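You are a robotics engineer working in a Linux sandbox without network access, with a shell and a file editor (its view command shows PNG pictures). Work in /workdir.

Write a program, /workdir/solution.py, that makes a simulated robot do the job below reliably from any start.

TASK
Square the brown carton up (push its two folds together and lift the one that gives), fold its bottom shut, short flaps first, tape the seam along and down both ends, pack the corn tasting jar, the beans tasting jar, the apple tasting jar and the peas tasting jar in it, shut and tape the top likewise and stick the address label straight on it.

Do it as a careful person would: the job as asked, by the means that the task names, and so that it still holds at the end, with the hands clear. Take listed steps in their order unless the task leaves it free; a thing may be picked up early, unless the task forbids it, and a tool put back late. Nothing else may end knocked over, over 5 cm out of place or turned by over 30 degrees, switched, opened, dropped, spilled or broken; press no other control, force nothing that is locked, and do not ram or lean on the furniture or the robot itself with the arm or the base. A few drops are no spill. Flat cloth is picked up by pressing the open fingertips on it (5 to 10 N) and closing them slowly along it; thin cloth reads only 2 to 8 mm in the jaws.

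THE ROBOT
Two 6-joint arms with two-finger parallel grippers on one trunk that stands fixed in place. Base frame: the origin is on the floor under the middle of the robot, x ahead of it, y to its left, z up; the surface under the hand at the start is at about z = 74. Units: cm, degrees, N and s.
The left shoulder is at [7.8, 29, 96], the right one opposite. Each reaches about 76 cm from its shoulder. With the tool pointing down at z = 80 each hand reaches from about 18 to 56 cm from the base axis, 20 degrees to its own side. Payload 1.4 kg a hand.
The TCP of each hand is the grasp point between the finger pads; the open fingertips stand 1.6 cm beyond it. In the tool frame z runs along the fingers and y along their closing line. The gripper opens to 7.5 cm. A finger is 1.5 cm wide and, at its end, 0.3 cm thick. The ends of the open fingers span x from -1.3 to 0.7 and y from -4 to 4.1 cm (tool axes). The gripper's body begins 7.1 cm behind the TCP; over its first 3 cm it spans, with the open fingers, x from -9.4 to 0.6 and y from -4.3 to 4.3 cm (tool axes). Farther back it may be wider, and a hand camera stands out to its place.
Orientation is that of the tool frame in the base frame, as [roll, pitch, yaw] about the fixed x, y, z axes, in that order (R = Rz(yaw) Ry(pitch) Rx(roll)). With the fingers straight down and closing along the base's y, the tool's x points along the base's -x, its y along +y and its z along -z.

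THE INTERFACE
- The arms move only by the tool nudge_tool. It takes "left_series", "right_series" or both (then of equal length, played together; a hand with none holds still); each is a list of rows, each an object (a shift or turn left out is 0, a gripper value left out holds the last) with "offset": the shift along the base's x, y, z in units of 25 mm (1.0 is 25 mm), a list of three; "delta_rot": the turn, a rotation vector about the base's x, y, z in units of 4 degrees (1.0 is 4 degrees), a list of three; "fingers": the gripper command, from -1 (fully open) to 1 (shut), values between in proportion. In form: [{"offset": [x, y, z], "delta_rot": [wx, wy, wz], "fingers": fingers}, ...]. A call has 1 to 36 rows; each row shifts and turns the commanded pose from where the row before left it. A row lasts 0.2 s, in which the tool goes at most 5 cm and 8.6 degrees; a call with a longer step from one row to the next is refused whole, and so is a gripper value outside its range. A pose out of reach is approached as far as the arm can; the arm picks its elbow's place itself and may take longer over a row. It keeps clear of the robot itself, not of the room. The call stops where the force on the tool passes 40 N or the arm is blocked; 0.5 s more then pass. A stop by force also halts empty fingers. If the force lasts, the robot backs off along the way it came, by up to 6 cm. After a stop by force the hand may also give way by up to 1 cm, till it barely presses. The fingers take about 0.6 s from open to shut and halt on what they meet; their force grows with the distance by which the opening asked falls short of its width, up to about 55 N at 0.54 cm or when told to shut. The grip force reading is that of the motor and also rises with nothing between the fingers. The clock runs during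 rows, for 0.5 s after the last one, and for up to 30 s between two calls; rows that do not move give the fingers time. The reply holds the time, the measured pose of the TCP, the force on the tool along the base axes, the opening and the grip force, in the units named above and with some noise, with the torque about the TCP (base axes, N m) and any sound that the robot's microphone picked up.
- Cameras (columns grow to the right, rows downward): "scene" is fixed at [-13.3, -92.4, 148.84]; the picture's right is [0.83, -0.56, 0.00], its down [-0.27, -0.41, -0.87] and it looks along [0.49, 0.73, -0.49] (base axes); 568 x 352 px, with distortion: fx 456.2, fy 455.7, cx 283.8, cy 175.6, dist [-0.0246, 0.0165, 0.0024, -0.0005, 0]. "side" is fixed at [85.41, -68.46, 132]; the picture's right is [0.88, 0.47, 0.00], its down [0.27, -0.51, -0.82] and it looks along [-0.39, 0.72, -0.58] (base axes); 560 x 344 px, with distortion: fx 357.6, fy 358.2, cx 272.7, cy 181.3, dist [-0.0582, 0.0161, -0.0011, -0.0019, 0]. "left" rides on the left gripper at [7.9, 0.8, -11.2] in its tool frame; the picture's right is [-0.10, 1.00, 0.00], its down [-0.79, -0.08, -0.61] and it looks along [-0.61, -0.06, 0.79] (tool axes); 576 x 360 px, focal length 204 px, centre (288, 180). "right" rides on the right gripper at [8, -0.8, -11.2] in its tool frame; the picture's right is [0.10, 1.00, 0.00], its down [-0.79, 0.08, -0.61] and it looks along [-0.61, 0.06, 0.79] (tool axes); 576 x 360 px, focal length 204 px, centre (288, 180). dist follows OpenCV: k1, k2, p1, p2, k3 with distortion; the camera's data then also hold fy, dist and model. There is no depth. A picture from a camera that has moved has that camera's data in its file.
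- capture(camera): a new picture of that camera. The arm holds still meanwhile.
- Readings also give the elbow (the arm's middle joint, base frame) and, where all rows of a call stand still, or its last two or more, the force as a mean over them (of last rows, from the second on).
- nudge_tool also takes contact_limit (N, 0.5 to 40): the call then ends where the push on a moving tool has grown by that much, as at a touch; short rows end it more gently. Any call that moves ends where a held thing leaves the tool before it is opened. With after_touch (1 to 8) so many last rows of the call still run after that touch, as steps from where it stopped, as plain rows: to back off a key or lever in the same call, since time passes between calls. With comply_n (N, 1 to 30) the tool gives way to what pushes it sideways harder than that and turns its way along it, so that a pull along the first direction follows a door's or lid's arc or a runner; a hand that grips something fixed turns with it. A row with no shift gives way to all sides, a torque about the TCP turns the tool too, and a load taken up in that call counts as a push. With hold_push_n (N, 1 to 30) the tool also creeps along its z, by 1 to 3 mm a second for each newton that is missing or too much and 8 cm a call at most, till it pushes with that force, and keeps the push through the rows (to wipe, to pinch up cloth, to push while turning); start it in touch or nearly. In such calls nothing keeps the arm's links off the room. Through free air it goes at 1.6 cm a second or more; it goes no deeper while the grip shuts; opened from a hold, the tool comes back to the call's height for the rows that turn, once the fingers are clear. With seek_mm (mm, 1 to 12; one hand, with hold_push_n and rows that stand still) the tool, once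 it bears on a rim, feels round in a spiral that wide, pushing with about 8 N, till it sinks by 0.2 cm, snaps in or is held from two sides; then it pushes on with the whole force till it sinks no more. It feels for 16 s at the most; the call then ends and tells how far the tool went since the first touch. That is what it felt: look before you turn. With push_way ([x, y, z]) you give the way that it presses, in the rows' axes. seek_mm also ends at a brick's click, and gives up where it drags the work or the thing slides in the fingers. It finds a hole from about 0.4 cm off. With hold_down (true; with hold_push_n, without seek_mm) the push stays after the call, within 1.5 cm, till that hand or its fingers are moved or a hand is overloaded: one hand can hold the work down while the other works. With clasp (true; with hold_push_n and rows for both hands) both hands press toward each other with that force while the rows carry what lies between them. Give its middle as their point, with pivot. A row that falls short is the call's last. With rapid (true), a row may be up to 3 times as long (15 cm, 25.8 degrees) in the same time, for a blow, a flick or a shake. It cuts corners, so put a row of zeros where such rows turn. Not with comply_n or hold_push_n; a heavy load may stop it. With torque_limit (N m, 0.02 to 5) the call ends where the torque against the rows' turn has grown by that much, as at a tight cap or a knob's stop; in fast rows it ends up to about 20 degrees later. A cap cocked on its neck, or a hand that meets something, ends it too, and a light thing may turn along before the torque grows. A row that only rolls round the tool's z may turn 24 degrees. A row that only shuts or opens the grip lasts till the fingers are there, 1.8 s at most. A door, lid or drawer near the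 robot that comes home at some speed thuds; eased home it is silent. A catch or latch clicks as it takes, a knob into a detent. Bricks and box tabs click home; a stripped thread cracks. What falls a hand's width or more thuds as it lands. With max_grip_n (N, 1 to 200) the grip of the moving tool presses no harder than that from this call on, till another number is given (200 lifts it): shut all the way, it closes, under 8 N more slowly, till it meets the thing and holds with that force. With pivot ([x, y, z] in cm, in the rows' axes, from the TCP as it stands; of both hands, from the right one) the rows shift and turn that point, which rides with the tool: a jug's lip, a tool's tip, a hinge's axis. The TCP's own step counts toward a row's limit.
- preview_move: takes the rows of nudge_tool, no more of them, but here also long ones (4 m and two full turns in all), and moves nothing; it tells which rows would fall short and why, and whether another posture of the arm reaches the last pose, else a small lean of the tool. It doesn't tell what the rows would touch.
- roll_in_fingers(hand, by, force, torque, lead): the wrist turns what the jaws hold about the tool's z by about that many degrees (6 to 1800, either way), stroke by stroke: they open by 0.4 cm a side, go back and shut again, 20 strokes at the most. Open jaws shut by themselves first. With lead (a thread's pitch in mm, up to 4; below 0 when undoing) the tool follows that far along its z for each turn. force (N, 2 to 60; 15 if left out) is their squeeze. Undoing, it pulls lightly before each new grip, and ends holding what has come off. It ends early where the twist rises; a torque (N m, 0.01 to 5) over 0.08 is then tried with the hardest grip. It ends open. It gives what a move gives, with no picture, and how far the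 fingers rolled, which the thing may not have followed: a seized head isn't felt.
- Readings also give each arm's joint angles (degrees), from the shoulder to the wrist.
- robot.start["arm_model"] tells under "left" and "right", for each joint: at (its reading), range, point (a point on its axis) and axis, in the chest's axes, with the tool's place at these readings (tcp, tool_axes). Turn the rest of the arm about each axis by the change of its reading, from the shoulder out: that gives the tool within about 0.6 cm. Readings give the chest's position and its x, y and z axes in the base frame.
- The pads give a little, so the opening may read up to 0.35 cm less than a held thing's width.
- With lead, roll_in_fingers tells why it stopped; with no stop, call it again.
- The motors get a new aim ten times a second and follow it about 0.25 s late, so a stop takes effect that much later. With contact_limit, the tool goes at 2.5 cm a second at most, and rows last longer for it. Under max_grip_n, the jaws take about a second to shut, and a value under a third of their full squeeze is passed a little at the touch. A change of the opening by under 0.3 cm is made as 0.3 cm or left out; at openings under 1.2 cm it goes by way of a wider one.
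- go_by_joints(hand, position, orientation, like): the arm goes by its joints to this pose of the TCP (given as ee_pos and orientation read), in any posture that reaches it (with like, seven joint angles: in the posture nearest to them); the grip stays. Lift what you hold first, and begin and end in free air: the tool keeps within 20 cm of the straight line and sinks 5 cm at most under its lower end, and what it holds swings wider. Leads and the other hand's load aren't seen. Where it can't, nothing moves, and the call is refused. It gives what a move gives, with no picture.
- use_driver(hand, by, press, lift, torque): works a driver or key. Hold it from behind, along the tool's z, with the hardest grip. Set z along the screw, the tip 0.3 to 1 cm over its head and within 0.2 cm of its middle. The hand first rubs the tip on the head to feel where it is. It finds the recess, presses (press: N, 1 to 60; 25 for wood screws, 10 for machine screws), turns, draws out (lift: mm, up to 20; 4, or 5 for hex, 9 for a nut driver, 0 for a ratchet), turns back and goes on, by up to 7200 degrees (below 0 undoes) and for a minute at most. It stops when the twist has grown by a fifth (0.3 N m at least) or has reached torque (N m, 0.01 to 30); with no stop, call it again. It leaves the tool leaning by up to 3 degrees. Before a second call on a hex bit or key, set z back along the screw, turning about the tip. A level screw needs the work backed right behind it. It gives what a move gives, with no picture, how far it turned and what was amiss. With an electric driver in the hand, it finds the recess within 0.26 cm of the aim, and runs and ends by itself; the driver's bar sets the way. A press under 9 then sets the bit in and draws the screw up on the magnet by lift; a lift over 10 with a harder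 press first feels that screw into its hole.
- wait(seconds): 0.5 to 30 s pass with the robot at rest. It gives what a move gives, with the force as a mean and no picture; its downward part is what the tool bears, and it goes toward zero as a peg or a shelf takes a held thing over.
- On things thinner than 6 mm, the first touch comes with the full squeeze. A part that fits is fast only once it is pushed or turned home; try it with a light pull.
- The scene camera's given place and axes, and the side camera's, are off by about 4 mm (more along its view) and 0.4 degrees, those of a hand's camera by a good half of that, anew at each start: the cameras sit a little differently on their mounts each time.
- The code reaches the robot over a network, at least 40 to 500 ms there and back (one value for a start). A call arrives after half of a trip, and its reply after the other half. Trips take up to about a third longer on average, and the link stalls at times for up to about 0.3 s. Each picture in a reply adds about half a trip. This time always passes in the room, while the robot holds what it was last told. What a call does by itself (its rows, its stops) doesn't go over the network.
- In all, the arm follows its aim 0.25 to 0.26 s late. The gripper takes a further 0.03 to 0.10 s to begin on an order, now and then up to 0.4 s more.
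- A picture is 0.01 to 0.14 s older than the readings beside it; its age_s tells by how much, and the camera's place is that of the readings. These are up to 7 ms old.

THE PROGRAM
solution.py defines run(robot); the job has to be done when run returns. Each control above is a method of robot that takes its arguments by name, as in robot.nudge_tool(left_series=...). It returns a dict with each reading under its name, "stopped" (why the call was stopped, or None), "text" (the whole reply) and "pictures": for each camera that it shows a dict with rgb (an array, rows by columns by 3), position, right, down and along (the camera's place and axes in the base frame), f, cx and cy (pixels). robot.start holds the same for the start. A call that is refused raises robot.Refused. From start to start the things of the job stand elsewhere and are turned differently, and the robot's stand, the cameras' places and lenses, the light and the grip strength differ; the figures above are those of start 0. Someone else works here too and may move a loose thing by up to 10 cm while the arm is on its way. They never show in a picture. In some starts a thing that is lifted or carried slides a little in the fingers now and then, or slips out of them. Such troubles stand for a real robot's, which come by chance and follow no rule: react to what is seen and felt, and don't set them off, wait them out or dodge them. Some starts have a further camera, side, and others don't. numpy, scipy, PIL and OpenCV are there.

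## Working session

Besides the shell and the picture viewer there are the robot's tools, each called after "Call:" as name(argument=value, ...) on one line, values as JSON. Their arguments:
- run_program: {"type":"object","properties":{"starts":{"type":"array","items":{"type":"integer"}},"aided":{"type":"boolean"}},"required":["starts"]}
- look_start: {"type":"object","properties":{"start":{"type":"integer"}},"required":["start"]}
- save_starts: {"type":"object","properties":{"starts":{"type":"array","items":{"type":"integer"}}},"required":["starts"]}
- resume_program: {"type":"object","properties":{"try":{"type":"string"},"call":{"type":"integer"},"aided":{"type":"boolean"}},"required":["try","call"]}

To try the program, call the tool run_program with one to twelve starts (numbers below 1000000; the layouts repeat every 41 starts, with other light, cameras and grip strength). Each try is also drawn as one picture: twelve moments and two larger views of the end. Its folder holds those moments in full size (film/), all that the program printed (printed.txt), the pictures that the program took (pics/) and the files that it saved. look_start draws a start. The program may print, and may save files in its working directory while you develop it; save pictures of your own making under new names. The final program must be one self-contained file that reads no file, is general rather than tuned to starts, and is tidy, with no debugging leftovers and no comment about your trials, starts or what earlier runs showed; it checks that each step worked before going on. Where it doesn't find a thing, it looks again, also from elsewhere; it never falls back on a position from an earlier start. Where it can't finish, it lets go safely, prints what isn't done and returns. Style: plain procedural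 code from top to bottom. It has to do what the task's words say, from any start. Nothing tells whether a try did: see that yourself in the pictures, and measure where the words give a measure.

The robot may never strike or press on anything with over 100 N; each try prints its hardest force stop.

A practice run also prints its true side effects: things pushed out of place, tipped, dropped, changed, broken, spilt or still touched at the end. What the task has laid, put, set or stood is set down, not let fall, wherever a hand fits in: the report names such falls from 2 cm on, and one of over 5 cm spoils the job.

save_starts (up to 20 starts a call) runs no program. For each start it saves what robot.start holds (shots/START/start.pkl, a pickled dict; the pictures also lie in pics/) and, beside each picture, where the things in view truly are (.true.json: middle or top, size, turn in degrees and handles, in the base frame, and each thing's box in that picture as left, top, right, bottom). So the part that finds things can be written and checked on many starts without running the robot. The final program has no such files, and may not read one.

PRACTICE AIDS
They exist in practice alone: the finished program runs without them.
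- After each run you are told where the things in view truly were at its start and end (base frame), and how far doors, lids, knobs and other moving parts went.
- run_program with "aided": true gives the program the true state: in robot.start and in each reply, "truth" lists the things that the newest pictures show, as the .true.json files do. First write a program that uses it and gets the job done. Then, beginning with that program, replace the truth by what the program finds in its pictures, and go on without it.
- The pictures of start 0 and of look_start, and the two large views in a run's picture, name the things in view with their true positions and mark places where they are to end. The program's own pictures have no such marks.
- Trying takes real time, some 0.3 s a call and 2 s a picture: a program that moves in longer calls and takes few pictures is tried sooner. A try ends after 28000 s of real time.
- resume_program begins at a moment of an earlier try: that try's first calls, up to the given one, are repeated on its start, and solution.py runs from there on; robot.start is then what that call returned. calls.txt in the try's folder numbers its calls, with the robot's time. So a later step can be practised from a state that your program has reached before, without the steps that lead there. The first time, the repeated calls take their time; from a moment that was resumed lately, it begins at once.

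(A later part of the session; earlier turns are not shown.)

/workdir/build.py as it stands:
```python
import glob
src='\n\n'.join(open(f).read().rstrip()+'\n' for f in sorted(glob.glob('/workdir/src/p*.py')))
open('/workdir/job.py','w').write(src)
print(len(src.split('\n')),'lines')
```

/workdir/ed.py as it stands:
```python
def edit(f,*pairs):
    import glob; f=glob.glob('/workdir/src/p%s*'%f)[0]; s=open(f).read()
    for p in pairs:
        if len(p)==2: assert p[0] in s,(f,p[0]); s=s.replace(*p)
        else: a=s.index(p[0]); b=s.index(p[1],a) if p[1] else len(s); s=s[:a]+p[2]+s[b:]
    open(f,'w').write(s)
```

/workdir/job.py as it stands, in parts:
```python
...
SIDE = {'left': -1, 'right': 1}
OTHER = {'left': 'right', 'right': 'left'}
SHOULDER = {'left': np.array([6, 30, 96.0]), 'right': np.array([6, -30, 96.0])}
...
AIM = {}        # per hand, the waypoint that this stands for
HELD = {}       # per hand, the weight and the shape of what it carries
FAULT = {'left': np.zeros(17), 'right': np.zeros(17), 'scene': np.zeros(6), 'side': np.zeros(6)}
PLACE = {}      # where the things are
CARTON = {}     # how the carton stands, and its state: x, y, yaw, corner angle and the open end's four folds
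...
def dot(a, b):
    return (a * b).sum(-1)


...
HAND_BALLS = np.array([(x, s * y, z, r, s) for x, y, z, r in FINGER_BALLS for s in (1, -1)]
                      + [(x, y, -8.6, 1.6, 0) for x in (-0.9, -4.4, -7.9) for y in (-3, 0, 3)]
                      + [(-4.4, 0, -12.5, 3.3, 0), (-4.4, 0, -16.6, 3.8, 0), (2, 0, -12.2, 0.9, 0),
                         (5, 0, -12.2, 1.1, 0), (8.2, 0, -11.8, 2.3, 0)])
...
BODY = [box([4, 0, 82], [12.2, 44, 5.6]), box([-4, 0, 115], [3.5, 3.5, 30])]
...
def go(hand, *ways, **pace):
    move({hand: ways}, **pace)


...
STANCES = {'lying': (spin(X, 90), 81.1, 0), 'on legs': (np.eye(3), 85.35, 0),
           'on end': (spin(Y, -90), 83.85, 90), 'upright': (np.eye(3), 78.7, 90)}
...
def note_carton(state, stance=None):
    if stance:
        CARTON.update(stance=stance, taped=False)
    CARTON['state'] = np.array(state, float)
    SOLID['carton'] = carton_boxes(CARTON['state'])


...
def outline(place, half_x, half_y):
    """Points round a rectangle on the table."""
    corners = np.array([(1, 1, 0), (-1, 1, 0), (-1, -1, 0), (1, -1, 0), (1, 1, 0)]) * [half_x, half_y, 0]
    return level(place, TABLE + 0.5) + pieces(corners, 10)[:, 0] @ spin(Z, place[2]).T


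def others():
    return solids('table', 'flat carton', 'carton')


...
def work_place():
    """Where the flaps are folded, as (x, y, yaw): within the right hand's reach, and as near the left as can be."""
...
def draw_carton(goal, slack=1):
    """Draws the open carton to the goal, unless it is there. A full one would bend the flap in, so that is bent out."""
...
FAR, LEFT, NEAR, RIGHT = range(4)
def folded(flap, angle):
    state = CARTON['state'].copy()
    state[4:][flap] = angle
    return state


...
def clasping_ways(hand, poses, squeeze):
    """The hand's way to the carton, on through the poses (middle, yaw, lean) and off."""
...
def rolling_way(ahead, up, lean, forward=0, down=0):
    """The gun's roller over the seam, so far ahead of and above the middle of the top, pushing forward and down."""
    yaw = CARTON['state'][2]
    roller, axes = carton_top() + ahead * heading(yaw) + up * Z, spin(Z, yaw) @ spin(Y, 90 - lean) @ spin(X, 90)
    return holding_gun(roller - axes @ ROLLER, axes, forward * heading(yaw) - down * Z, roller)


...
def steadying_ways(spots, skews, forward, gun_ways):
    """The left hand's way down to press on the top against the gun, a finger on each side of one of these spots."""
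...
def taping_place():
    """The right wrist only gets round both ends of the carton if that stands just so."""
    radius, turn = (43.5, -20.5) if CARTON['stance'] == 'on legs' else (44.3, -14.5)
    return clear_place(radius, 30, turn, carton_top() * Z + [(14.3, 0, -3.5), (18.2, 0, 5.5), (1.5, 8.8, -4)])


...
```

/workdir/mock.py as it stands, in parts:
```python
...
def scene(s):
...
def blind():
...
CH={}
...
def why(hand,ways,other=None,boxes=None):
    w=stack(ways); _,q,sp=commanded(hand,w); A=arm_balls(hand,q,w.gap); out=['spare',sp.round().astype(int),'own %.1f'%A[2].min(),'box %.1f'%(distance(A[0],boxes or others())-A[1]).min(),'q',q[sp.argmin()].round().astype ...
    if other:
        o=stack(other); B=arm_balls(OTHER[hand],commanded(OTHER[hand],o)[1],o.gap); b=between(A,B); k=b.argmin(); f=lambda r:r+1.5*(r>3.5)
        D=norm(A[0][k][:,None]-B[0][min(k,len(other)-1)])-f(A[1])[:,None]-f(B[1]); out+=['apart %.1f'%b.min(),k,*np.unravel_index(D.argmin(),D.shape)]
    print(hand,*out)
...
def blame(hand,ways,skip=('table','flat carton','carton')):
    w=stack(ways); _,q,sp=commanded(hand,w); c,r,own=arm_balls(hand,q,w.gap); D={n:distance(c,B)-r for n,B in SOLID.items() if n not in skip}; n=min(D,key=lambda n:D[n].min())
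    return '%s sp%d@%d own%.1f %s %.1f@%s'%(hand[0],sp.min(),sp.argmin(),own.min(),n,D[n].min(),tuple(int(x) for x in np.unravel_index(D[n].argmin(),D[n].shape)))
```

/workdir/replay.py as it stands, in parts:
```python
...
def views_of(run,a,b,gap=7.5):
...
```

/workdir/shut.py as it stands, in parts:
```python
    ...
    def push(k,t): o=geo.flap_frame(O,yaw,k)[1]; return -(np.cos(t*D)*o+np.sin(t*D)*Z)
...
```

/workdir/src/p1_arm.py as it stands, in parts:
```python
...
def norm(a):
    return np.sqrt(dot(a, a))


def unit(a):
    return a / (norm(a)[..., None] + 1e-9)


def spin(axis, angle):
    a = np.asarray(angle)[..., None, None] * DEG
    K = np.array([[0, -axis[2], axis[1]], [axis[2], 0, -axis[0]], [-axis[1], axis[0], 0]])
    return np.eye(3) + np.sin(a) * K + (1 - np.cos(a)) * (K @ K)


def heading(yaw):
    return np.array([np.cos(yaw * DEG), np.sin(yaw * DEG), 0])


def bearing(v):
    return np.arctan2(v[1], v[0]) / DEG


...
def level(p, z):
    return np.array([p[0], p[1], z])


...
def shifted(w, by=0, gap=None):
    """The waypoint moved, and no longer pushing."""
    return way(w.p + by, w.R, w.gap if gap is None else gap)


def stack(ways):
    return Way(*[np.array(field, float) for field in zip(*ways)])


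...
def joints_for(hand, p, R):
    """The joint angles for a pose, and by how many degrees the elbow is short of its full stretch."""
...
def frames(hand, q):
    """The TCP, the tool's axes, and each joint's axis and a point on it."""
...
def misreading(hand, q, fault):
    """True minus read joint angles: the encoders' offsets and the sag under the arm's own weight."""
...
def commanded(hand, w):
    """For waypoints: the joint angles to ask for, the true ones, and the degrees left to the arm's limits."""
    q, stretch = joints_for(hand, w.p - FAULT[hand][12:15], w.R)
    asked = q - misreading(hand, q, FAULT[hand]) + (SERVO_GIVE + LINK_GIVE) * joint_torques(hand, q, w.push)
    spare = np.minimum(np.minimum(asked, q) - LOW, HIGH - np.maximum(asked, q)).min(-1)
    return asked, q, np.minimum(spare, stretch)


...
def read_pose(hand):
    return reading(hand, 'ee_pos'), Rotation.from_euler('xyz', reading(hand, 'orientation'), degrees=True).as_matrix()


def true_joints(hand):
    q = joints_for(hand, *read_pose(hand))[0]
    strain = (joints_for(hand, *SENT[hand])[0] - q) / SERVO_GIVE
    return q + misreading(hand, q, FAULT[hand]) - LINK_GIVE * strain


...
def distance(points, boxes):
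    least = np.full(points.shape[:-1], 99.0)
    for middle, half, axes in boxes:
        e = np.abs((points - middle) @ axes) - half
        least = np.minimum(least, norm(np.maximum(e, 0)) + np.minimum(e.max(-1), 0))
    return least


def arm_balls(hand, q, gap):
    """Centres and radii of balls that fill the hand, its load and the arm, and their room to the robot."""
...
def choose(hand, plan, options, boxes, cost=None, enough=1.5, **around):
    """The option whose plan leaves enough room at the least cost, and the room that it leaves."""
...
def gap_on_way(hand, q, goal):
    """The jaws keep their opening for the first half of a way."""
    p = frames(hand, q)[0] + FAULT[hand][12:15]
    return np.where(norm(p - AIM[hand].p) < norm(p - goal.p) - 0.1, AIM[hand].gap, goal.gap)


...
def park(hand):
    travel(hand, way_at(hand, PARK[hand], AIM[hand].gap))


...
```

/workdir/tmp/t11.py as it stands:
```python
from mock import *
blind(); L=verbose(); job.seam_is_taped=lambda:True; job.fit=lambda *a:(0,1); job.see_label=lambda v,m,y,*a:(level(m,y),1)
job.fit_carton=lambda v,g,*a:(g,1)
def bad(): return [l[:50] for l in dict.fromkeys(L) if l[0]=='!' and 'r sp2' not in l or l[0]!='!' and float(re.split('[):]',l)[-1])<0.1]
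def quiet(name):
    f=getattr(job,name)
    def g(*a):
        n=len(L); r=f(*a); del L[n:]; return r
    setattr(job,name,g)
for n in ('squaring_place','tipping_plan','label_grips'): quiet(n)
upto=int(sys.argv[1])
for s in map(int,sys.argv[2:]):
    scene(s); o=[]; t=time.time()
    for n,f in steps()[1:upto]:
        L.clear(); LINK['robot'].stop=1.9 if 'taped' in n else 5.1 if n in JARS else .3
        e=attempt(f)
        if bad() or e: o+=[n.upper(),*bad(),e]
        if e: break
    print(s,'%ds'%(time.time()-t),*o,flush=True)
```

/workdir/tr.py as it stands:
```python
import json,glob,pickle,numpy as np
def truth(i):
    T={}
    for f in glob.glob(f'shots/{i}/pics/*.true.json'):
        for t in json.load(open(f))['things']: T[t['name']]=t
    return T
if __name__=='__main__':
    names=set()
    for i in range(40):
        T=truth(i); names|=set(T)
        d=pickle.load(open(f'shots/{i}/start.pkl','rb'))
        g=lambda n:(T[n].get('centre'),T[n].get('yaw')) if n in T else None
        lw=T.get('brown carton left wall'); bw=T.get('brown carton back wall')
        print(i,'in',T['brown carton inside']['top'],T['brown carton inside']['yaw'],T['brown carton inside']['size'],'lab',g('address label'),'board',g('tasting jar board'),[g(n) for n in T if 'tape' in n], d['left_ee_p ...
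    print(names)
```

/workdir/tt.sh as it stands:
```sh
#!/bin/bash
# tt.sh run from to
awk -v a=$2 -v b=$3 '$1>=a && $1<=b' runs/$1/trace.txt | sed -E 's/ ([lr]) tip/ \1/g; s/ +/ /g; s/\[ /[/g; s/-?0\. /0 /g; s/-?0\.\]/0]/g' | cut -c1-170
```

```bash
cd /workdir && cat > tmp/b4.py <<'E'
from replay import *
scene(0); run='140_start169'; V=views_of(run,634,637); blind()
Q={h:{'true':true_joints(h),'read':joints_for(h,*read_pose(h))[0],'sent':joints_for(h,*SENT[h])[0]} for h in HANDS}
H=HELD.pop('right')
for k in ('true','read','sent'):
    A=arm_balls('left',Q['left'][k],5); B=arm_balls('right',Q['right'][k],2.2); f=lambda r:r+1.5*(r>3.5)
    if k!='true': A=(A[0]-FAULT['left'][12:15],A[1]); B=(B[0]-FAULT['right'][12:15],B[1])
    D=norm(A[0][:,None]-B[0])-f(A[1])[:,None]-f(B[1]); i,j=np.unravel_index(D.argmin(),D.shape); print(k,D.min(),i,j,A[0][i],B[0][j])
HELD['right']=H
first = [rolling_way(END + 2.5, 3.5, 33), rolling_way(END, -5, 17, -8), rolling_way(5, 1.2, 24, 0, 14)]
s=job.steadying_ways(product((-3, -4.5, -6), [0]), range(-50, 1, 10), 3, first); print(CH)
for w in s: why('left',[w],first[-1:])
print(FAULT)
cv2.imwrite('tmp/a.png',np.hstack([cv2.resize(v['rgb'][:344,60:460,::-1],None,fx=1.6,fy=1.6) for v in V[2:]]))
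E
./py tmp/b4.py
```

```text
true 2.1995059537795556 34 9 [ 35.29 -13.92 103.27] [ 43.39 -14.8  106.02]
read 0.5010464444899712 34 9 [ 36.43 -14.38 103.03] [ 42.73 -14.45 105.85]
sent 0.05383260514718513 34 9 [ 36.43 -14.39 103.06] [ 42.75 -14.91 104.26]
{'steadying_ways:1916l': ((-3, 0, -20, 50), np.float64(2.3344772346973093))}
left spare [50] own 8.5 box 17.0 q [ 55  43  72  25 123  33] apart 2.3 0 27 3
left spare [55] own 8.2 box 14.5 q [ 55  47  78  15 123  33] apart 2.9 0 18 38
left spare [55] own 8.2 box 13.8 q [ 55  48  79  13 123  33] apart 3.1 0 18 38
{'left': array([ 0.14,  0.7 , -0.3 , -2.58, -0.23,  0.93,  0.08, -0.09,  0.09,  0.23, -0.29,  0.  , -1.18,  0.75,  0.78, -0.05,  0.13]), 'right': array([-0.19,  0.01,  0.01,  3.42, -1.76,  0.7 ,  0.04, -0.09,  0.11, -0.07, -0.28,  0.27,  1.33, -0.33, -0.23, -0.18, -0.48]), 'scene': array([ 0.24,  0.93,  0.14, -0.19, -0.4 , -0.14]), 'side': array([ 0.36,  0.18,  0.03,  0.12, -0.08,  0.31])}
```

View /workdir/tmp/a.png

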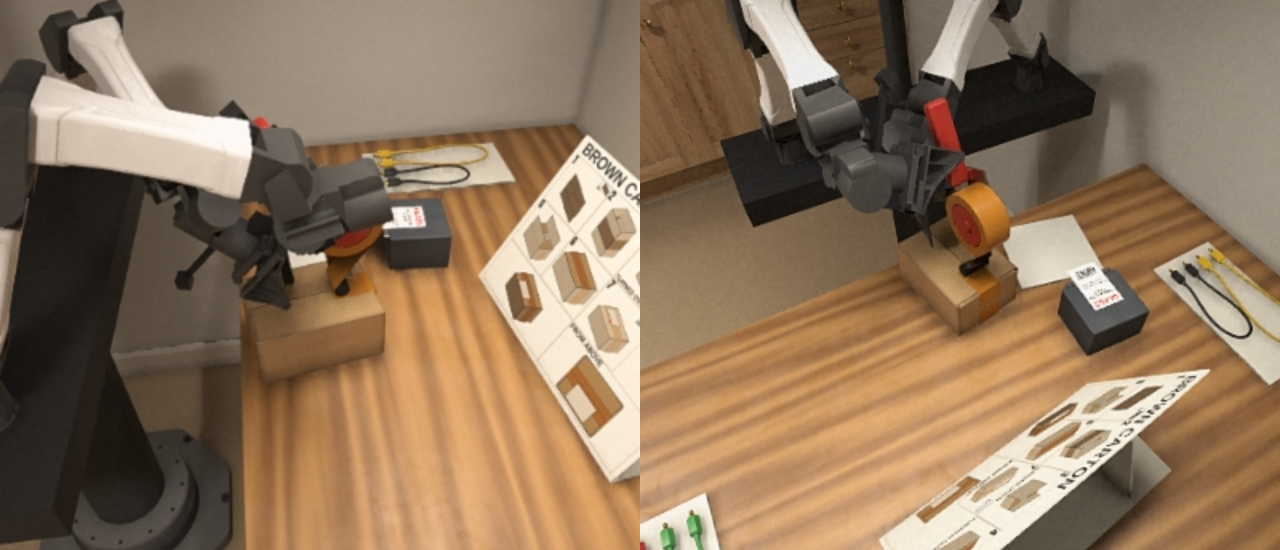

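```bash
cd /workdir && cat > tmp/e3.py <<'E'
from ed import edit
edit(1,('def arm_balls(','def choose(','''def arm_balls(hand, q, gap):
    """Balls that fill the hand, its load and the arm: their centres, radii and room to the robot.

    Last come the centres as the robot reads them, since it goes by those to keep clear of itself.
    """
    p, R, axes, points = frames(hand, np.array([q, q - misreading(hand, q, FAULT[hand])]))
    balls = np.concatenate([HAND_BALLS, HELD[hand]['balls']]) if hand in HELD else HAND_BALLS
    local = balls[:, :3] + np.asarray(gap)[..., None, None] / 2 * balls[:, 4:] * Y
    tip = p[..., None, :] + local @ np.swapaxes(R, -1, -2)
    shoulder, elbow, cuff, wrist = (points[..., k:k + 1, :] for k in (1, 2, 3, 4))
    upper = shoulder + (elbow - shoulder) * np.linspace(-0.2, 0.8, 6)[:, None]
    own = (norm(tip[0, ..., None, :] - upper[0, ..., None, :5, :]).min(-1) - balls[:, 3] - 4).min(-1)
    crook = elbow + 6 * unit(np.cross(cuff - elbow, axes[..., 1:2, :]))
    forearm = cuff + (crook - cuff) * np.linspace(0, 1, 5)[:, None]
    true, read = np.concatenate([tip, wrist - 6 * SIDE[hand] * axes[..., 4:5, :], forearm, elbow, upper[..., 2:, :]], -2)
    true, radii = true + FAULT[hand][12:15], np.r_[balls[:, 3], [3.8] * 11]
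    return true, radii, np.minimum(own, (distance(np.array([true, read]), BODY) - radii).min((0, -1))), read


def between(a, b):
    """The room between the two arms' balls; the robot keeps its thick links farther apart than its hands."""
    ra, rb = (balls[1] + 1.5 * (balls[1] > 3.5) for balls in (a, b))
    square = np.minimum(*[dot(ca, ca)[..., :, None] + dot(cb, cb)[..., None, :] - 2 * ca @ np.swapaxes(cb, -1, -2)
                          for ca, cb in zip(a[::3], b[::3])])
    return (np.sqrt(np.maximum(square, 0)) - ra[:, None] - rb).min((-1, -2))


def room(hand, plans, boxes, near=(), other=None, tips=4):
    """For each plan (a list of waypoints), the least room that it leaves; five degrees of joint range count as 1.

    The fingertips may touch the boxes in near, which holds a list of them for each waypoint or one for all;
    other holds the other hand's waypoints.
    """
    w = stack([stack(plan) for plan in plans])
    _, q, spare = commanded(hand, w)
    centres, radii, own, _ = balls = arm_balls(hand, q, w.gap)
    least = np.minimum(np.minimum(spare / 5, own), (distance(centres, boxes) - radii).min(-1))
    for k, touched in enumerate(near):
        part = slice(None) if len(near) == 1 else k
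        gaps = distance(centres[:, part, tips:], touched) - radii[tips:]
        least[:, part] = np.minimum(least[:, part], gaps.min(-1) + 0.8)
    if other is not None:
        o = stack(other)
        least = np.minimum(least, between(balls, arm_balls(OTHER[hand], commanded(OTHER[hand], o)[1], o.gap)) - 0.8)
    return least.min(1)


'''),('''        centres, radii, own = arm_balls(hand, q, gap_on_way(hand, q, goal))
        around = np.minimum((distance(centres, boxes) - radii).min(-1), between((centres, radii), theirs) - 1)
''','''        centres, radii, own, _ = balls = arm_balls(hand, q, gap_on_way(hand, q, goal))
        around = np.minimum((distance(centres, boxes) - radii).min(-1), between(balls, theirs) - 1)
'''))
edit(5,('''def work_place():
    """Where the flaps are folded, as (x, y, yaw): within the right hand's reach, and as near the left as can be."""
    for azimuth in range(30, 0, -1):
        place = level(SHOULDER['right'] + 41 * heading(azimuth), -30)
''','''def work_place(radius, first):
    """Where the flaps are folded, as (x, y, yaw): so far from the right shoulder, and near the first bearing."""
    for azimuth in range(first, 0, -1):
        place = level(SHOULDER['right'] + radius * heading(azimuth), -30)
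'''),("PLACE['work'] = work_place()","PLACE['work'] = work_place(41, 30)"))
edit(6,('''    for slack in (1, 1.6, 1.3, 1.3, 1.3, 1.3):
        draw_carton(PLACE['work'], slack)
''','''    place = PLACE['work'] if CARTON['stance'] == 'on legs' else work_place(44.3, 27)
    for slack in (1, 1.6, 1.3, 1.3, 1.3, 1.3):
        draw_carton(place, slack)
'''),("product(range(45, 96, 5), (6, 7.8))","product(range(45, 66, 5), (6, 7.8))"))
edit(8,('''    go('left', *steady[1::-1], step=1.2)
    park('left')
''','''    stop_steadying()
'''),('''def tape_wall(''','''def stop_steadying():
    pressing = AIM['left']
    if pressing.push.any():
        go('left', shifted(pressing, 0.7 * Z), shifted(pressing, Z - 3 * pressing.R[:, 2]), step=1.2)
    park('left')


def tape_wall('''),('''    if AIM['left'].push.any():
        go('left', shifted(AIM['left'], 6.5 * Z), step=1.2)
    if not CARTON['taped']:
        note_carton(folded([LEFT, RIGHT], 55))
    park('left')
''','''    if AIM['left'].push.any():
        go('left', shifted(AIM['left'], 6.5 * Z), step=1.2)
    if not CARTON['taped']:
        note_carton(folded([LEFT, RIGHT], 55))
    park('left')
'''))
E
./py tmp/e3.py; python3 build.py; (./py tmp/t11.py 99 0 1 2 3 5 6 11 19 > tmp/o1.txt 2>&1 &  ./py tmp/t11.py 99 20 21 28 34 35 36 37 38 > tmp/o2.txt 2>&1; wait); cat tmp/o1.txt tmp/o2.txt | cut -c1-700
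```

```text
2355 lines
Traceback (most recent call last):
  File "/workdir/tmp/t11.py", line 16, in <module>
    e=attempt(f)
  File "/workdir/mock.py", line 76, in attempt
    try: f(); return ''
         ~^^
  File "/workdir/dev.py", line 131, in <lambda>
    ('taped',job.tape_seam),('tipped',job.tip_over),('turned',lambda:job.stand_up('upright'))]+[(j,lambda k=k:job.pack_jar(k)) for j,k in zip(JARS,SLOTS)]
                                                                                                              ~~~~~~~~~~~~^^^
  File "/workdir/job.py", line 2180, in pack_jar
    relay_jar(jar, spot, lean)
    ~~~~~~~~~^^^^^^^^^^^^^^^^^
  File "/workdir/job.py", line 2144, in relay_jar
    take_jar('left', jar, lean)
    ~~~~~~~~^^^^^^^^^^^^^^^^^^^
  File "/workdir/job.py", line 2099, in take_jar
    if gets_to(hand, above[1], 1.2) and gets_to(hand, at, 0.5) and jar_between_fingers(hand, jar):
                                                                   ~~~~~~~~~~~~~~~~~~~^^^^^^^^^^^
  File "/workdir/job.py", line 2092, in jar_between_fingers
    place, score = settle([look(hand)], 'jar', PLACE[jar])
                   ~~~~~~^^^^^^^^^^^^^^^^^^^^^^^^^^^^^^^^^
  File "/workdir/job.py", line 868, in settle
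    points = shape_at(kind, place)[0].mean(1)
             ~~~~~~~~^^^^^^^^^^^^^
  File "/workdir/job.py", line 841, in shape_at
    return placed(KINDS[kind].shape, footing(place) if kind == 'jar' else level(place, 0), spin(Z, place[2]))
                                     ~~~~~~~^^^^^^^
  File "/workdir/job.py", line 837, in footing
    return level(place, -0.8 * ('board' in SOLID and distance(level(place, 74.4), SOLID['board']) > 0))
                                                              ~~~~~^^^^^^^^^^^^^
  File "/workdir/job.py", line 80, in level
    return np.array([p[0], p[1], z])
                     ~^^^
TypeError: 'int' object is not subscriptable
Traceback (most recent call last):
  File "/workdir/tmp/t11.py", line 16, in <module>
    e=attempt(f)
  File "/workdir/mock.py", line 76, in attempt
    try: f(); return ''
         ~^^
  File "/workdir/dev.py", line 131, in <lambda>
    ('taped',job.tape_seam),('tipped',job.tip_over),('turned',lambda:job.stand_up('upright'))]+[(j,lambda k=k:job.pack_jar(k)) for j,k in zip(JARS,SLOTS)]
                                                                                                              ~~~~~~~~~~~~^^^
  File "/workdir/job.py", line 2180, in pack_jar
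    relay_jar(jar, spot, lean)
    ~~~~~~~~~^^^^^^^^^^^^^^^^^
  File "/workdir/job.py", line 2144, in relay_jar
    take_jar('left', jar, lean)
    ~~~~~~~~^^^^^^^^^^^^^^^^^^^
  File "/workdir/job.py", line 2099, in take_jar
    if gets_to(hand, above[1], 1.2) and gets_to(hand, at, 0.5) and jar_between_fingers(hand, jar):
                                                                   ~~~~~~~~~~~~~~~~~~~^^^^^^^^^^^
  File "/workdir/job.py", line 2092, in jar_between_fingers
    place, score = settle([look(hand)], 'jar', PLACE[jar])
                   ~~~~~~^^^^^^^^^^^^^^^^^^^^^^^^^^^^^^^^^
  File "/workdir/job.py", line 868, in settle
    points = shape_at(kind, place)[0].mean(1)
             ~~~~~~~~^^^^^^^^^^^^^
  File "/workdir/job.py", line 841, in shape_at
    return placed(KINDS[kind].shape, footing(place) if kind == 'jar' else level(place, 0), spin(Z, place[2]))
                                     ~~~~~~~^^^^^^^
  File "/workdir/job.py", line 837, in footing
    return level(place, -0.8 * ('board' in SOLID and distance(level(place, 74.4), SOLID['board']) > 0))
                                                              ~~~~~^^^^^^^^^^^^^
  File "/workdir/job.py", line 80, in level
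    return np.array([p[0], p[1], z])
                     ~^^^
TypeError: 'int' object is not subscriptable
```

```bash
cd /workdir && sed -i 's/job.seam_is_taped=lambda:True;/job.seam_is_taped=lambda:True; job.jar_between_fingers=lambda *a:True;/' tmp/t11.py; sed -i 's/c,r,own=arm_balls/c,r,own,_=arm_balls/' mock.py; (timeout 560 ./py tmp/t11.py 99 0 1 2 3 5 6 11 19 > tmp/o1.txt 2>&1 & timeout 560 ./py tmp/t11.py 99 20 21 28 34 35 36 37 38 > tmp/o2.txt 2>&1; wait); tail -n 8 tmp/o1.txt tmp/o2.txt | cut -c1-600
```

```text
==> tmp/o1.txt <==
0 23s
1 33s TAPED2 cl1:-0.8 
2 24s
3 33s
5 22s
6 31s
11 29s
19 46s FOLDED2 l(65,7.8)-1.2 !pinch_flap:1433 l sp-6 own5.3 ap-0.4 !set_jaws:378 l sp-6 own5.3 ap-0.4 !crease_long_flap:1650 l sp-6 own5.3 ap-0.4 !fold_long_flaps:1671 l sp1 own5.9 ap4.5 !fold_long_flaps:1674 l sp1 own5.9 ap4.5  TAPED2 cl3:-6.8 a place is out of the left hand's reach['shift_carton:1731', 'carry:1710', 'travel:433']

==> tmp/o2.txt <==
20 24s
21 37s TAPED2 cl3:-0.5 !carry:1716 l sp-3 own5.2 ap9.4 !carry:1716 l sp-1 own5.2 ap9.4 
28 25s TAPED2 cl3:-0.4 
34 27s
35 24s
36 26s
37 28s
38 22s
```

```bash
cd /workdir && cat > tmp/w3.py <<'E'
from mock import *
for s in range(40):
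    scene(s); o=[]
    a=job.work_place(41,30)
    for j in JARS: del SOLID[j]
    for r in (41,42.5,44.3):
        p=job.work_place(r,27); o+=[p[:2].round(1),'%.1f'%norm((p-SHOULDER['left'])[:2])]
    if p[1]<-10.5: print(s,a[:2].round(1),*o,PLACE['label'].round(),PLACE['board'].round(),{n:round(distance(outline(p,9.9,7.1),B).min(),1) for n,B in SOLID.items() if n in('board','label','placard')}.values())
E
./py tmp/w3.py | sed 's/np.float64//g; s/dict_values//'
```

```text
1 [41.5 -9.5] [ 42.5 -11.4] 55.2 [ 43.9 -10.7] 55.6 [ 46.1 -11.3] 57.6 [52.  4. -9.] [  36.   16. -171.] ([(7.8), (3.2), (7.9)])
3 [ 43.2 -12.7] [ 43.2 -12.7] 56.6 [ 44.8 -12.7] 57.7 [ 46.8 -12.7] 59.0 [ 49.  12. -18.] [34. 11. 91.] ([(3.6), (9.4), (4.7)])
5 [ 43.3 -11.4] [ 43.3 -11.4] 55.7 [ 44.5 -12. ] 57.0 [ 46.8 -12.7] 59.0 [64.  8. -3.] [  47.   10. -102.] ([(3.6), (13.1), (15.9)])
19 [ 45.6 -19.4] [ 45.6 -19.4] 63.3 [ 47.4 -20.4] 65.3 [ 50.3 -29.2] 74.0 [47. -1.  7.] [31. 13.  7.] ([(24.0), (11.0), (0.8)])
20 [ 45.4 -13.3] [ 45.4 -13.3] 58.6 [ 45.4 -14.1] 59.1 [ 47.4 -14.1] 60.5 [65.  5.  9.] [ 50.   8. -99.] ([(3.3), (11.7), (17.5)])
21 [ 46.4 -22.9] [ 46.4 -22.9] 66.5 [ 48.  -23.4] 67.9 [ 49.9 -23.8] 69.4 [55.  2.  4.] [ 39.   1. -99.] ([(3.5), (11.4), (8.7)])
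34 [ 45.8 -20.1] [ 45.8 -20.1] 64.0 [ 47.4 -20.4] 65.3 [ 49.3 -20.8] 66.8 [ 59.   6. -20.] [  42.    4. -101.] ([(3.6), (14.1), (11.9)])
37 [ 45.8 -20.1] [ 45.8 -20.1] 64.0 [ 47.4 -20.4] 65.3 [ 49.2 -20. ] 66.1 [63.  5. -9.] [46.  3. 85.] ([(3.1), (14.9), (13.9)])
38 [ 44.  -14.6] [ 44.  -14.6] 58.6 [ 45.4 -14.1] 59.1 [ 47.1 -13.4] 59.8 [54. 14.  7.] [ 36.   8. 108.] ([(3.1), (13.5), (10.9)])
```

```bash
cd /workdir && cat > tmp/e4.py <<'E'
from ed import edit
edit(5,('def work_place(','        if distance(outline(place, 9.9, 7.1)','''def work_place(least_x=0):
    """Where the flaps are folded, as (x, y, yaw): within the right hand's reach, and as near the left as can be."""
    for azimuth in range(30, 0, -1):
        place = level(SHOULDER['right'] + 41 * heading(azimuth), -30)
        place[0] = max(place[0], least_x)
'''),("work_place(41, 30)","work_place()"))
edit(6,("work_place(44.3, 27)","work_place(45)"),('"""In the end the right hand holds both flaps down."""','"""In the end the right hand holds both flaps down. The low top flaps need more room from the robot\'s beam."""'))
E
./py tmp/e4.py; python3 build.py; (timeout 570 ./py tmp/t11.py 99 1 3 4 7 8 9 10 12 13 14 15 16 17 18 19 > tmp/o1.txt 2>&1 & timeout 570 ./py tmp/t11.py 99 21 22 23 24 25 26 27 28 29 30 31 32 33 34 39 > tmp/o2.txt 2>&1; wait); cat tmp/o1.txt tmp/o2.txt | grep -v 's$' | cut -c1-600; cat tmp/o1.txt tmp/o2.txt | wc -l
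```

```text
2356 lines
1 34s TAPED2 cl0:-1.1 !carry:1717 l sp-3 own5.7 ap8.0 !carry:1717 l sp2 own6.0 ap8.0 
9 24s TAPED r(30,)0.0 !gets_to:370 r sp30 own0.0 ap34.5 !put_gun_back:1881 r sp30 own0.2 ap50.4 !put_gun_back:1890 r sp30 own0.0 ap49.9  TAPED2 r(30,)0.0 !gets_to:370 r sp30 own0.0 ap31.5 !put_gun_back:1881 r sp30 own0.2 ap50.4 !put_gun_back:1890 r sp30 own0.0 ap49.9 
28 26s TAPED2 cl3:-0.4 
39 26s PEAS !gets_to:370 l sp25 own0.1 ap48.1 !take_jar:2110 l sp24 own0.1 ap48.1 
30
```

```bash
cd /workdir && cat > tmp/w4.py <<'E'
from mock import *
for s in (1,28,12):
    scene(s)
    for j in JARS: del SOLID[j]
    p=job.work_place(45); print(s,p,PLACE['label'])
    for d in ((0,0),(-1,0),(-2,0),(0,-1.5),(0,-3),(2,2),(2,-2)):
        note_carton(np.r_[p+[*d,0],90,85,52,85,52],'upright'); g=taping_place(); o=[]
        for lean in (15,25,35,45):
            poses=[(level(x,80.2),x[2],lean) for x in np.linspace(CARTON['state'][:3],g+4*Z,4)]; o.append(blame('left',clasping_ways('left',poses,9)).replace('own','o'))
        print(d,*o,sep=' | ')
E
./py tmp/w4.py
```

```text
1 [ 45.   -10.75 -30.  ] [52.2  4.5 -9. ]
(0, 0) | l sp-2@0 o5.7 label -1.1@(1, 4) | l sp27@0 o7.4 label -1.2@(1, 4) | l sp58@0 o7.9 label -1.2@(1, 4) | l sp58@7 o8.2 label -1.3@(1, 4)
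(-1, 0) | l sp3@0 o6.5 label -0.9@(1, 4) | l sp33@0 o7.5 label -1.0@(1, 4) | l sp65@9 o8.1 label -1.1@(1, 4) | l sp58@7 o8.3 label -1.1@(1, 4)
(-2, 0) | l sp10@0 o6.8 label -0.7@(1, 4) | l sp40@0 o7.7 label -0.6@(1, 4) | l sp65@9 o8.1 label -0.4@(1, 4) | l sp58@7 o8.3 label -0.3@(1, 4)
(0, -1.5) | l sp-8@0 o5.3 label 0.2@(8, 6) | l sp20@0 o7.2 label 0.2@(1, 8) | l sp52@0 o7.8 label 0.0@(1, 8) | l sp58@7 o8.1 label -0.2@(1, 8)
(0, -3) | l sp-15@0 o5.3 label 0.2@(8, 6) | l sp14@0 o6.9 label 0.7@(8, 6) | l sp46@0 o7.7 label 0.8@(1, 8) | l sp58@7 o8.0 label 0.5@(1, 8)
(2, 2) | l sp-8@0 o5.3 label -2.8@(1, 2) | l sp21@0 o7.2 label -2.7@(1, 2) | l sp53@0 o7.8 label -2.6@(1, 2) | l sp58@7 o8.2 label -2.4@(1, 2)
(2, -2) | l sp-24@0 o5.3 label -0.3@(1, 4) | l sp5@0 o6.6 label 0.3@(1, 8) | l sp37@0 o7.5 label 0.1@(1, 8) | l sp58@7 o7.9 label -0.2@(1, 8)
28 [ 45.   -9.5 -30. ] [ 53.    6.2 -31. ]
(0, 0) | l sp2@0 o6.4 label -0.6@(1, 6) | l sp31@0 o7.5 label -0.5@(1, 4) | l sp63@0 o8.0 label -0.5@(1, 4) | l sp58@7 o8.3 label -0.4@(1, 4)
(-1, 0) | l sp8@0 o6.7 label -0.2@(1, 6) | l sp38@0 o7.7 label 0.1@(1, 4) | l sp65@9 o8.1 label 0.0@(1, 8) | l sp58@7 o8.3 label -0.2@(1, 8)
(-2, 0) | l sp15@0 o7.0 label 0.3@(1, 6) | l sp45@0 o7.8 label 0.4@(1, 8) | l sp65@9 o8.1 label 0.2@(1, 8) | l sp58@7 o8.3 label -0.0@(1, 8)
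(0, -1.5) | l sp-3@0 o5.7 label 0.5@(1, 6) | l sp26@0 o7.3 label 0.5@(1, 8) | l sp57@0 o7.9 label 0.3@(1, 8) | l sp58@7 o8.2 label 0.1@(1, 8)
(0, -3) | l sp-10@0 o5.3 label 1.4@(1, 8) | l sp19@0 o7.1 label 1.4@(1, 8) | l sp51@0 o7.8 label 1.3@(1, 8) | l sp58@7 o8.1 label 1.2@(1, 8)
(2, 2) | l sp-4@0 o5.7 label -2.8@(1, 2) | l sp25@0 o7.3 label -2.7@(1, 2) | l sp57@0 o7.9 label -2.6@(1, 2) | l sp58@7 o8.3 label -2.4@(1, 2)
(2, -2) | l sp-19@0 o5.3 label -0.1@(1, 6) | l sp10@0 o6.8 label 0.2@(1, 4) | l sp42@0 o7.6 label 0.1@(1, 8) | l sp58@7 o8.0 label -0.2@(1, 8)
12 [ 45.   -9.5 -30. ] [49.9 17.  -1. ]
(0, 0) | l sp2@0 o6.4 label 5.9@(8, 18) | l sp31@0 o7.5 label 6.7@(8, 12) | l sp62@6 o8.0 label 6.4@(1, 33) | l sp53@7 o8.3 board 5.0@(1, 33)
(-1, 0) | l sp8@0 o6.7 label 5.9@(8, 18) | l sp38@0 o7.7 label 6.7@(8, 12) | l sp62@6 o8.2 label 6.6@(1, 22) | l sp53@7 o8.4 board 5.0@(1, 33)
(-2, 0) | l sp15@0 o7.0 label 5.9@(8, 18) | l sp45@0 o7.8 label 6.7@(8, 12) | l sp62@6 o8.3 label 6.6@(1, 22) | l sp53@7 o8.5 board 5.0@(1, 33)
(0, -1.5) | l sp-3@0 o5.7 label 5.9@(8, 18) | l sp26@0 o7.3 label 6.7@(8, 12) | l sp57@0 o7.9 label 7.1@(1, 33) | l sp53@7 o8.2 board 5.6@(1, 33)
(0, -3) | l sp-10@0 o5.3 label 5.9@(8, 18) | l sp19@0 o7.1 label 6.7@(8, 12) | l sp51@0 o7.8 board 7.4@(8, 0) | l sp53@7 o8.1 board 6.4@(1, 33)
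(2, 2) | l sp-4@0 o5.7 label 5.8@(1, 33) | l sp25@0 o7.3 label 4.7@(1, 33) | l sp57@0 o7.9 label 3.9@(1, 33) | l sp53@7 o8.3 label 3.6@(1, 33)
(2, -2) | l sp-19@0 o5.3 label 5.9@(8, 18) | l sp10@0 o6.8 label 6.7@(8, 12) | l sp42@0 o7.6 label 6.0@(1, 33) | l sp53@7 o8.0 label 5.7@(1, 33)
```

```bash
cd /workdir && cat > tmp/e4.py <<'E'
from ed import edit
edit(5,('def work_place(','    return place + max(0, 1 - on_table','''def work_place(stance):
    """Where the flaps are folded, as (x, y, yaw): within the right hand's reach, and as near the left as can be.

    On the upright carton the left hand works low, so it needs room from the robot's beam and beside the wall.
    """
    for azimuth in range(30, 0, -1):
        place = level(SHOULDER['right'] + 41 * heading(azimuth), -30)
        place[0] = max(place[0], 45 * (stance == 'upright'))
        beside = level(place, STANCES[stance][1]) + spin(Z, place[2]) @ [1.5, 10.5, 0]
        if distance(np.r_[outline(place, 9.9, 7.1), [beside]], others()).min() > 3:
            break
'''),("= work_place()","= work_place('on legs')"))
edit(6,("work_place(45)","work_place('upright')"),(' The low top flaps need more room from the robot\'s beam."""','"""'))
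E
./py tmp/e4.py; python3 build.py; (timeout 570 ./py tmp/t11.py 99 1 3 19 11 > tmp/o1.txt 2>&1 & timeout 570 ./py tmp/t11.py 99 21 28 34 38 > tmp/o2.txt 2>&1; wait); cat tmp/o1.txt tmp/o2.txt | grep -v 's$' | cut -c1-600; cat tmp/o1.txt tmp/o2.txt | wc -l; grep -n "==" runs/140_start177/log.txt | cut -d= -f3 | tr '\n' ' '; echo;  grep "==" runs/140_start178/log.txt | cut -d= -f3| tr '\n' ' '; grep -h "^label" runs/140_start{118,176}/log.txt
```

```text
2360 lines
8
 found n46 t82  squared n86 t165  stood n109 t204  short n141 t272  folded n189 t358  taped n279 t523  tipped n300 t571  turned n323 t615  corn n379 t712  beans n417 t777  apple n459 t844  peas n497 t905  short2 n544 t991  folded2 n597 t1079  taped2 n782 t1431  labelled n817 t1522 
 found n46 t71  squared n176 t258  stood n199 t292  short n227 t343  folded n272 t418  taped n349 t548  tipped n366 t578  turned n387 t615  corn n426 t677  beans n469 t732  apple n508 t790  peas n548 t844  short2 n591 t914  folded2 n639 t991  taped2 n730 t1136  labelled n766 t1219 label n675 exp [43.1 -4.9 91.1] 17.6 seen [43.3 -5.5 17.4] 0.47 true [43.1, -5.2, 90.8] 23.0 [88.8, 92.8] 675
label n695 exp [43.3 -4.9 83.4] 17.9 seen [43.5 -4.6 20.7] 0.55 true [43.1, -4.3, 83.5] 22.0 [83.4, 83.5] 695
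label n636 exp [43.3 -5.2 91.4] 13.9 seen [43.5 -5.9 11.2] 0.43 true [42.8, -5.9, 91.2] 13.0 [89.6, 92.7] 636
label n656 exp [43.5 -5.1 83.4] 13.7 seen [43.6 -4.5 15.6] 0.56 true [44.4, -4.3, 83.5] 17.0 [83.4, 83.5] 656
```

```bash
cd /workdir && for r in runs/135* runs/140*; do echo $(basename $r) $(grep -h "^label" $r/log.txt | sed 's/label//; s/exp \[[^]]*\]/exp/; s/true \[[^]]*\]/true/; s/seen \[ *[^ ]* *[^ ]*/seen/; s/\] [0-9]*$//'); done | grep exp; ./tt.sh 140_start178 47 176 | grep -E "raise_walls|square_up" | cut -c1-170 | head -60
```

```text
135_start101 n624 exp -2.1 seen -0.3] 0.50 true 0.0 [90.0, 93.2 n644 exp -2.1 seen -2.6] 0.53 true -3.0 [83.4, 83.5
135_start116 n587 exp 3.2 seen 2.9] 0.54 true 3.0 [89.4, 92.6 n607 exp 2.9 seen 3.1] 0.51 true 4.0 [83.4, 83.5
135_start119 n670 exp 3.2 seen 3.1] 0.49 true 3.0 [89.4, 92.6 n690 exp 3.5 seen 3.5] 0.54 true 3.0 [83.4, 83.5
135_start127 n766 exp 14.0 seen 9.7] 0.38 true 13.0 [89.3, 92.6 n786 exp 13.9 seen 17.2] 0.57 true 18.0 [83.4, 83.5
135_start130 n621 exp 13.9 seen 15.7] 0.40 true 16.0 [89.7, 92.7 n641 exp 13.9 seen 14.1] 0.54 true 15.0 [83.4, 83.5
135_start134 n639 exp 13.6 seen 11.6] 0.22 true -23.0 [81.4, 81.6 n652 exp 13.6 seen 14.1] 0.46 true 14.0 [89.6, 92.8 n672 exp 13.9 seen 13.9] 0.54 true 14.0 [83.4, 83.5
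135_start161 n567 exp 12.7 seen 12.6] 0.48 true 13.0 [89.7, 92.8 n587 exp 12.7 seen 12.9] 0.56 true 14.0 [83.4, 83.5
140_start118 n675 exp 17.6 seen 17.4] 0.47 true 23.0 [88.8, 92.8 n695 exp 17.9 seen 20.7] 0.55 true 22.0 [83.4, 83.5
140_start129 n653 exp 13.8 seen 13.8] 0.60 true 14.0 [89.5, 92.7 n673 exp 15.3 seen 16.1] 0.59 true 16.0 [83.4, 83.5
140_start165 n649 exp 5.9 seen 6. ] 0.51 true 6.0 [89.7, 92.8 n669 exp 5.2 seen 4.6] 0.57 true 5.0 [83.4, 83.5
140_start172 n687 exp 14.5 seen 14.8] 0.52 true 16.0 [89.7, 92.9 n707 exp 14.1 seen 13.8] 0.58 true 14.0 [83.4, 83.5
140_start173 n657 exp 13.8 seen 16. ] 0.45 true 16.0 [89.3, 92.6 n677 exp 14.1 seen 14.8] 0.56 true 15.0 [83.4, 83.5
140_start176 n636 exp 13.9 seen 11.2] 0.43 true 13.0 [89.6, 92.7 n656 exp 13.7 seen 15.6] 0.56 true 17.0 [83.4, 83.5
140_start177 n796 exp 13.9 seen 12.9] 0.59 true 12.0 [89.5, 92.6 n816 exp 13.9 seen 13.5] 0.57 true 14.0 [83.4, 83.5
140_start178 n745 exp 16.8 seen 16.2] 0.49 true 17.0 [89.4, 92.6 n765 exp 16.8 seen 17.1] 0.51 true 18.0 [83.4, 83.5
157 raise_walls l[39.8 -6.2 75.5] d[0 0.2 0.4] F[-2 0 0] T[0 0 0] w0.0 r[37.9 -38.5 76.3] d[0 0.2 0.1] F[0 0 1] T[0 0 0] w4.0
158 raise_walls l[39.6 -5.9 74.1] d[-0.2 0.5 0.3] F[-1 6 8] T[0 0 0] w0.0 r[37.8 -38.5 75.1] d[-0.1 0.2 0.2] F[-3 -2 16] T[-0.3 0.1 0 ] w4.0
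159 raise_walls l[39.8 -5.7 74.2] d[0.1 0.2 0.1] F[2 -2 2] T[0 0 0] w0.0 r[37.8 -38.5 75.1] d[0 0 0] F[-2 -3 5] T[-0.1 0 0 ] w4.0
160 raise_walls r[37.9 -38.5 75.6] d[0 0.2 0 ] F[0 1 -2] T[0 0 0] w4.0
161 raise_walls r[38. -36.9 75.7] d[0 0.2 0 ] F[1 -2 -1] T[0 0 0] w4.0
162 raise_walls l[39.5 -5.7 74.1] d[-0.3 0.2 0.1] F[-4 7 2] T[0 0 0] w0.0 r[37.9 -36.5 75.5] d[0.1 -0.1 -0.2] F[0 -8 0] T[-0.2 0 -0.1] w4.1
163 raise_walls l[39.3 -5.5 74. ] d[-0.5 0.6 0 ] F[4 19 4] T[0.2 0 0 ] w0.0 r[38.2 -36.5 76.8] d[0.3 -0.5 -0.5] F[-2 -19 2] T[-0.4 0 0 ] w4.1
164 raise_walls l[39.5 -5.6 74.1] d[-0.2 0.2 0.1] F[0 5 4] T[0 0 0] w0.0 r[38.1 -33.7 83.5] d[0.1 -0.4 -0.4] F[1 -7 2] T[-0.2 0 0 ] w4.0
165 raise_walls l[39.4 -8.5 75.2] d[-0.2 1.2 -0.3] F[0 6 -1] T[0.1 0 0 ] w0.0 r[40.1 -25.1 88.4] d[1.4 0.6 0.4] F[-1 -1 19] T[-0.4 0 0 ] w4.0
```

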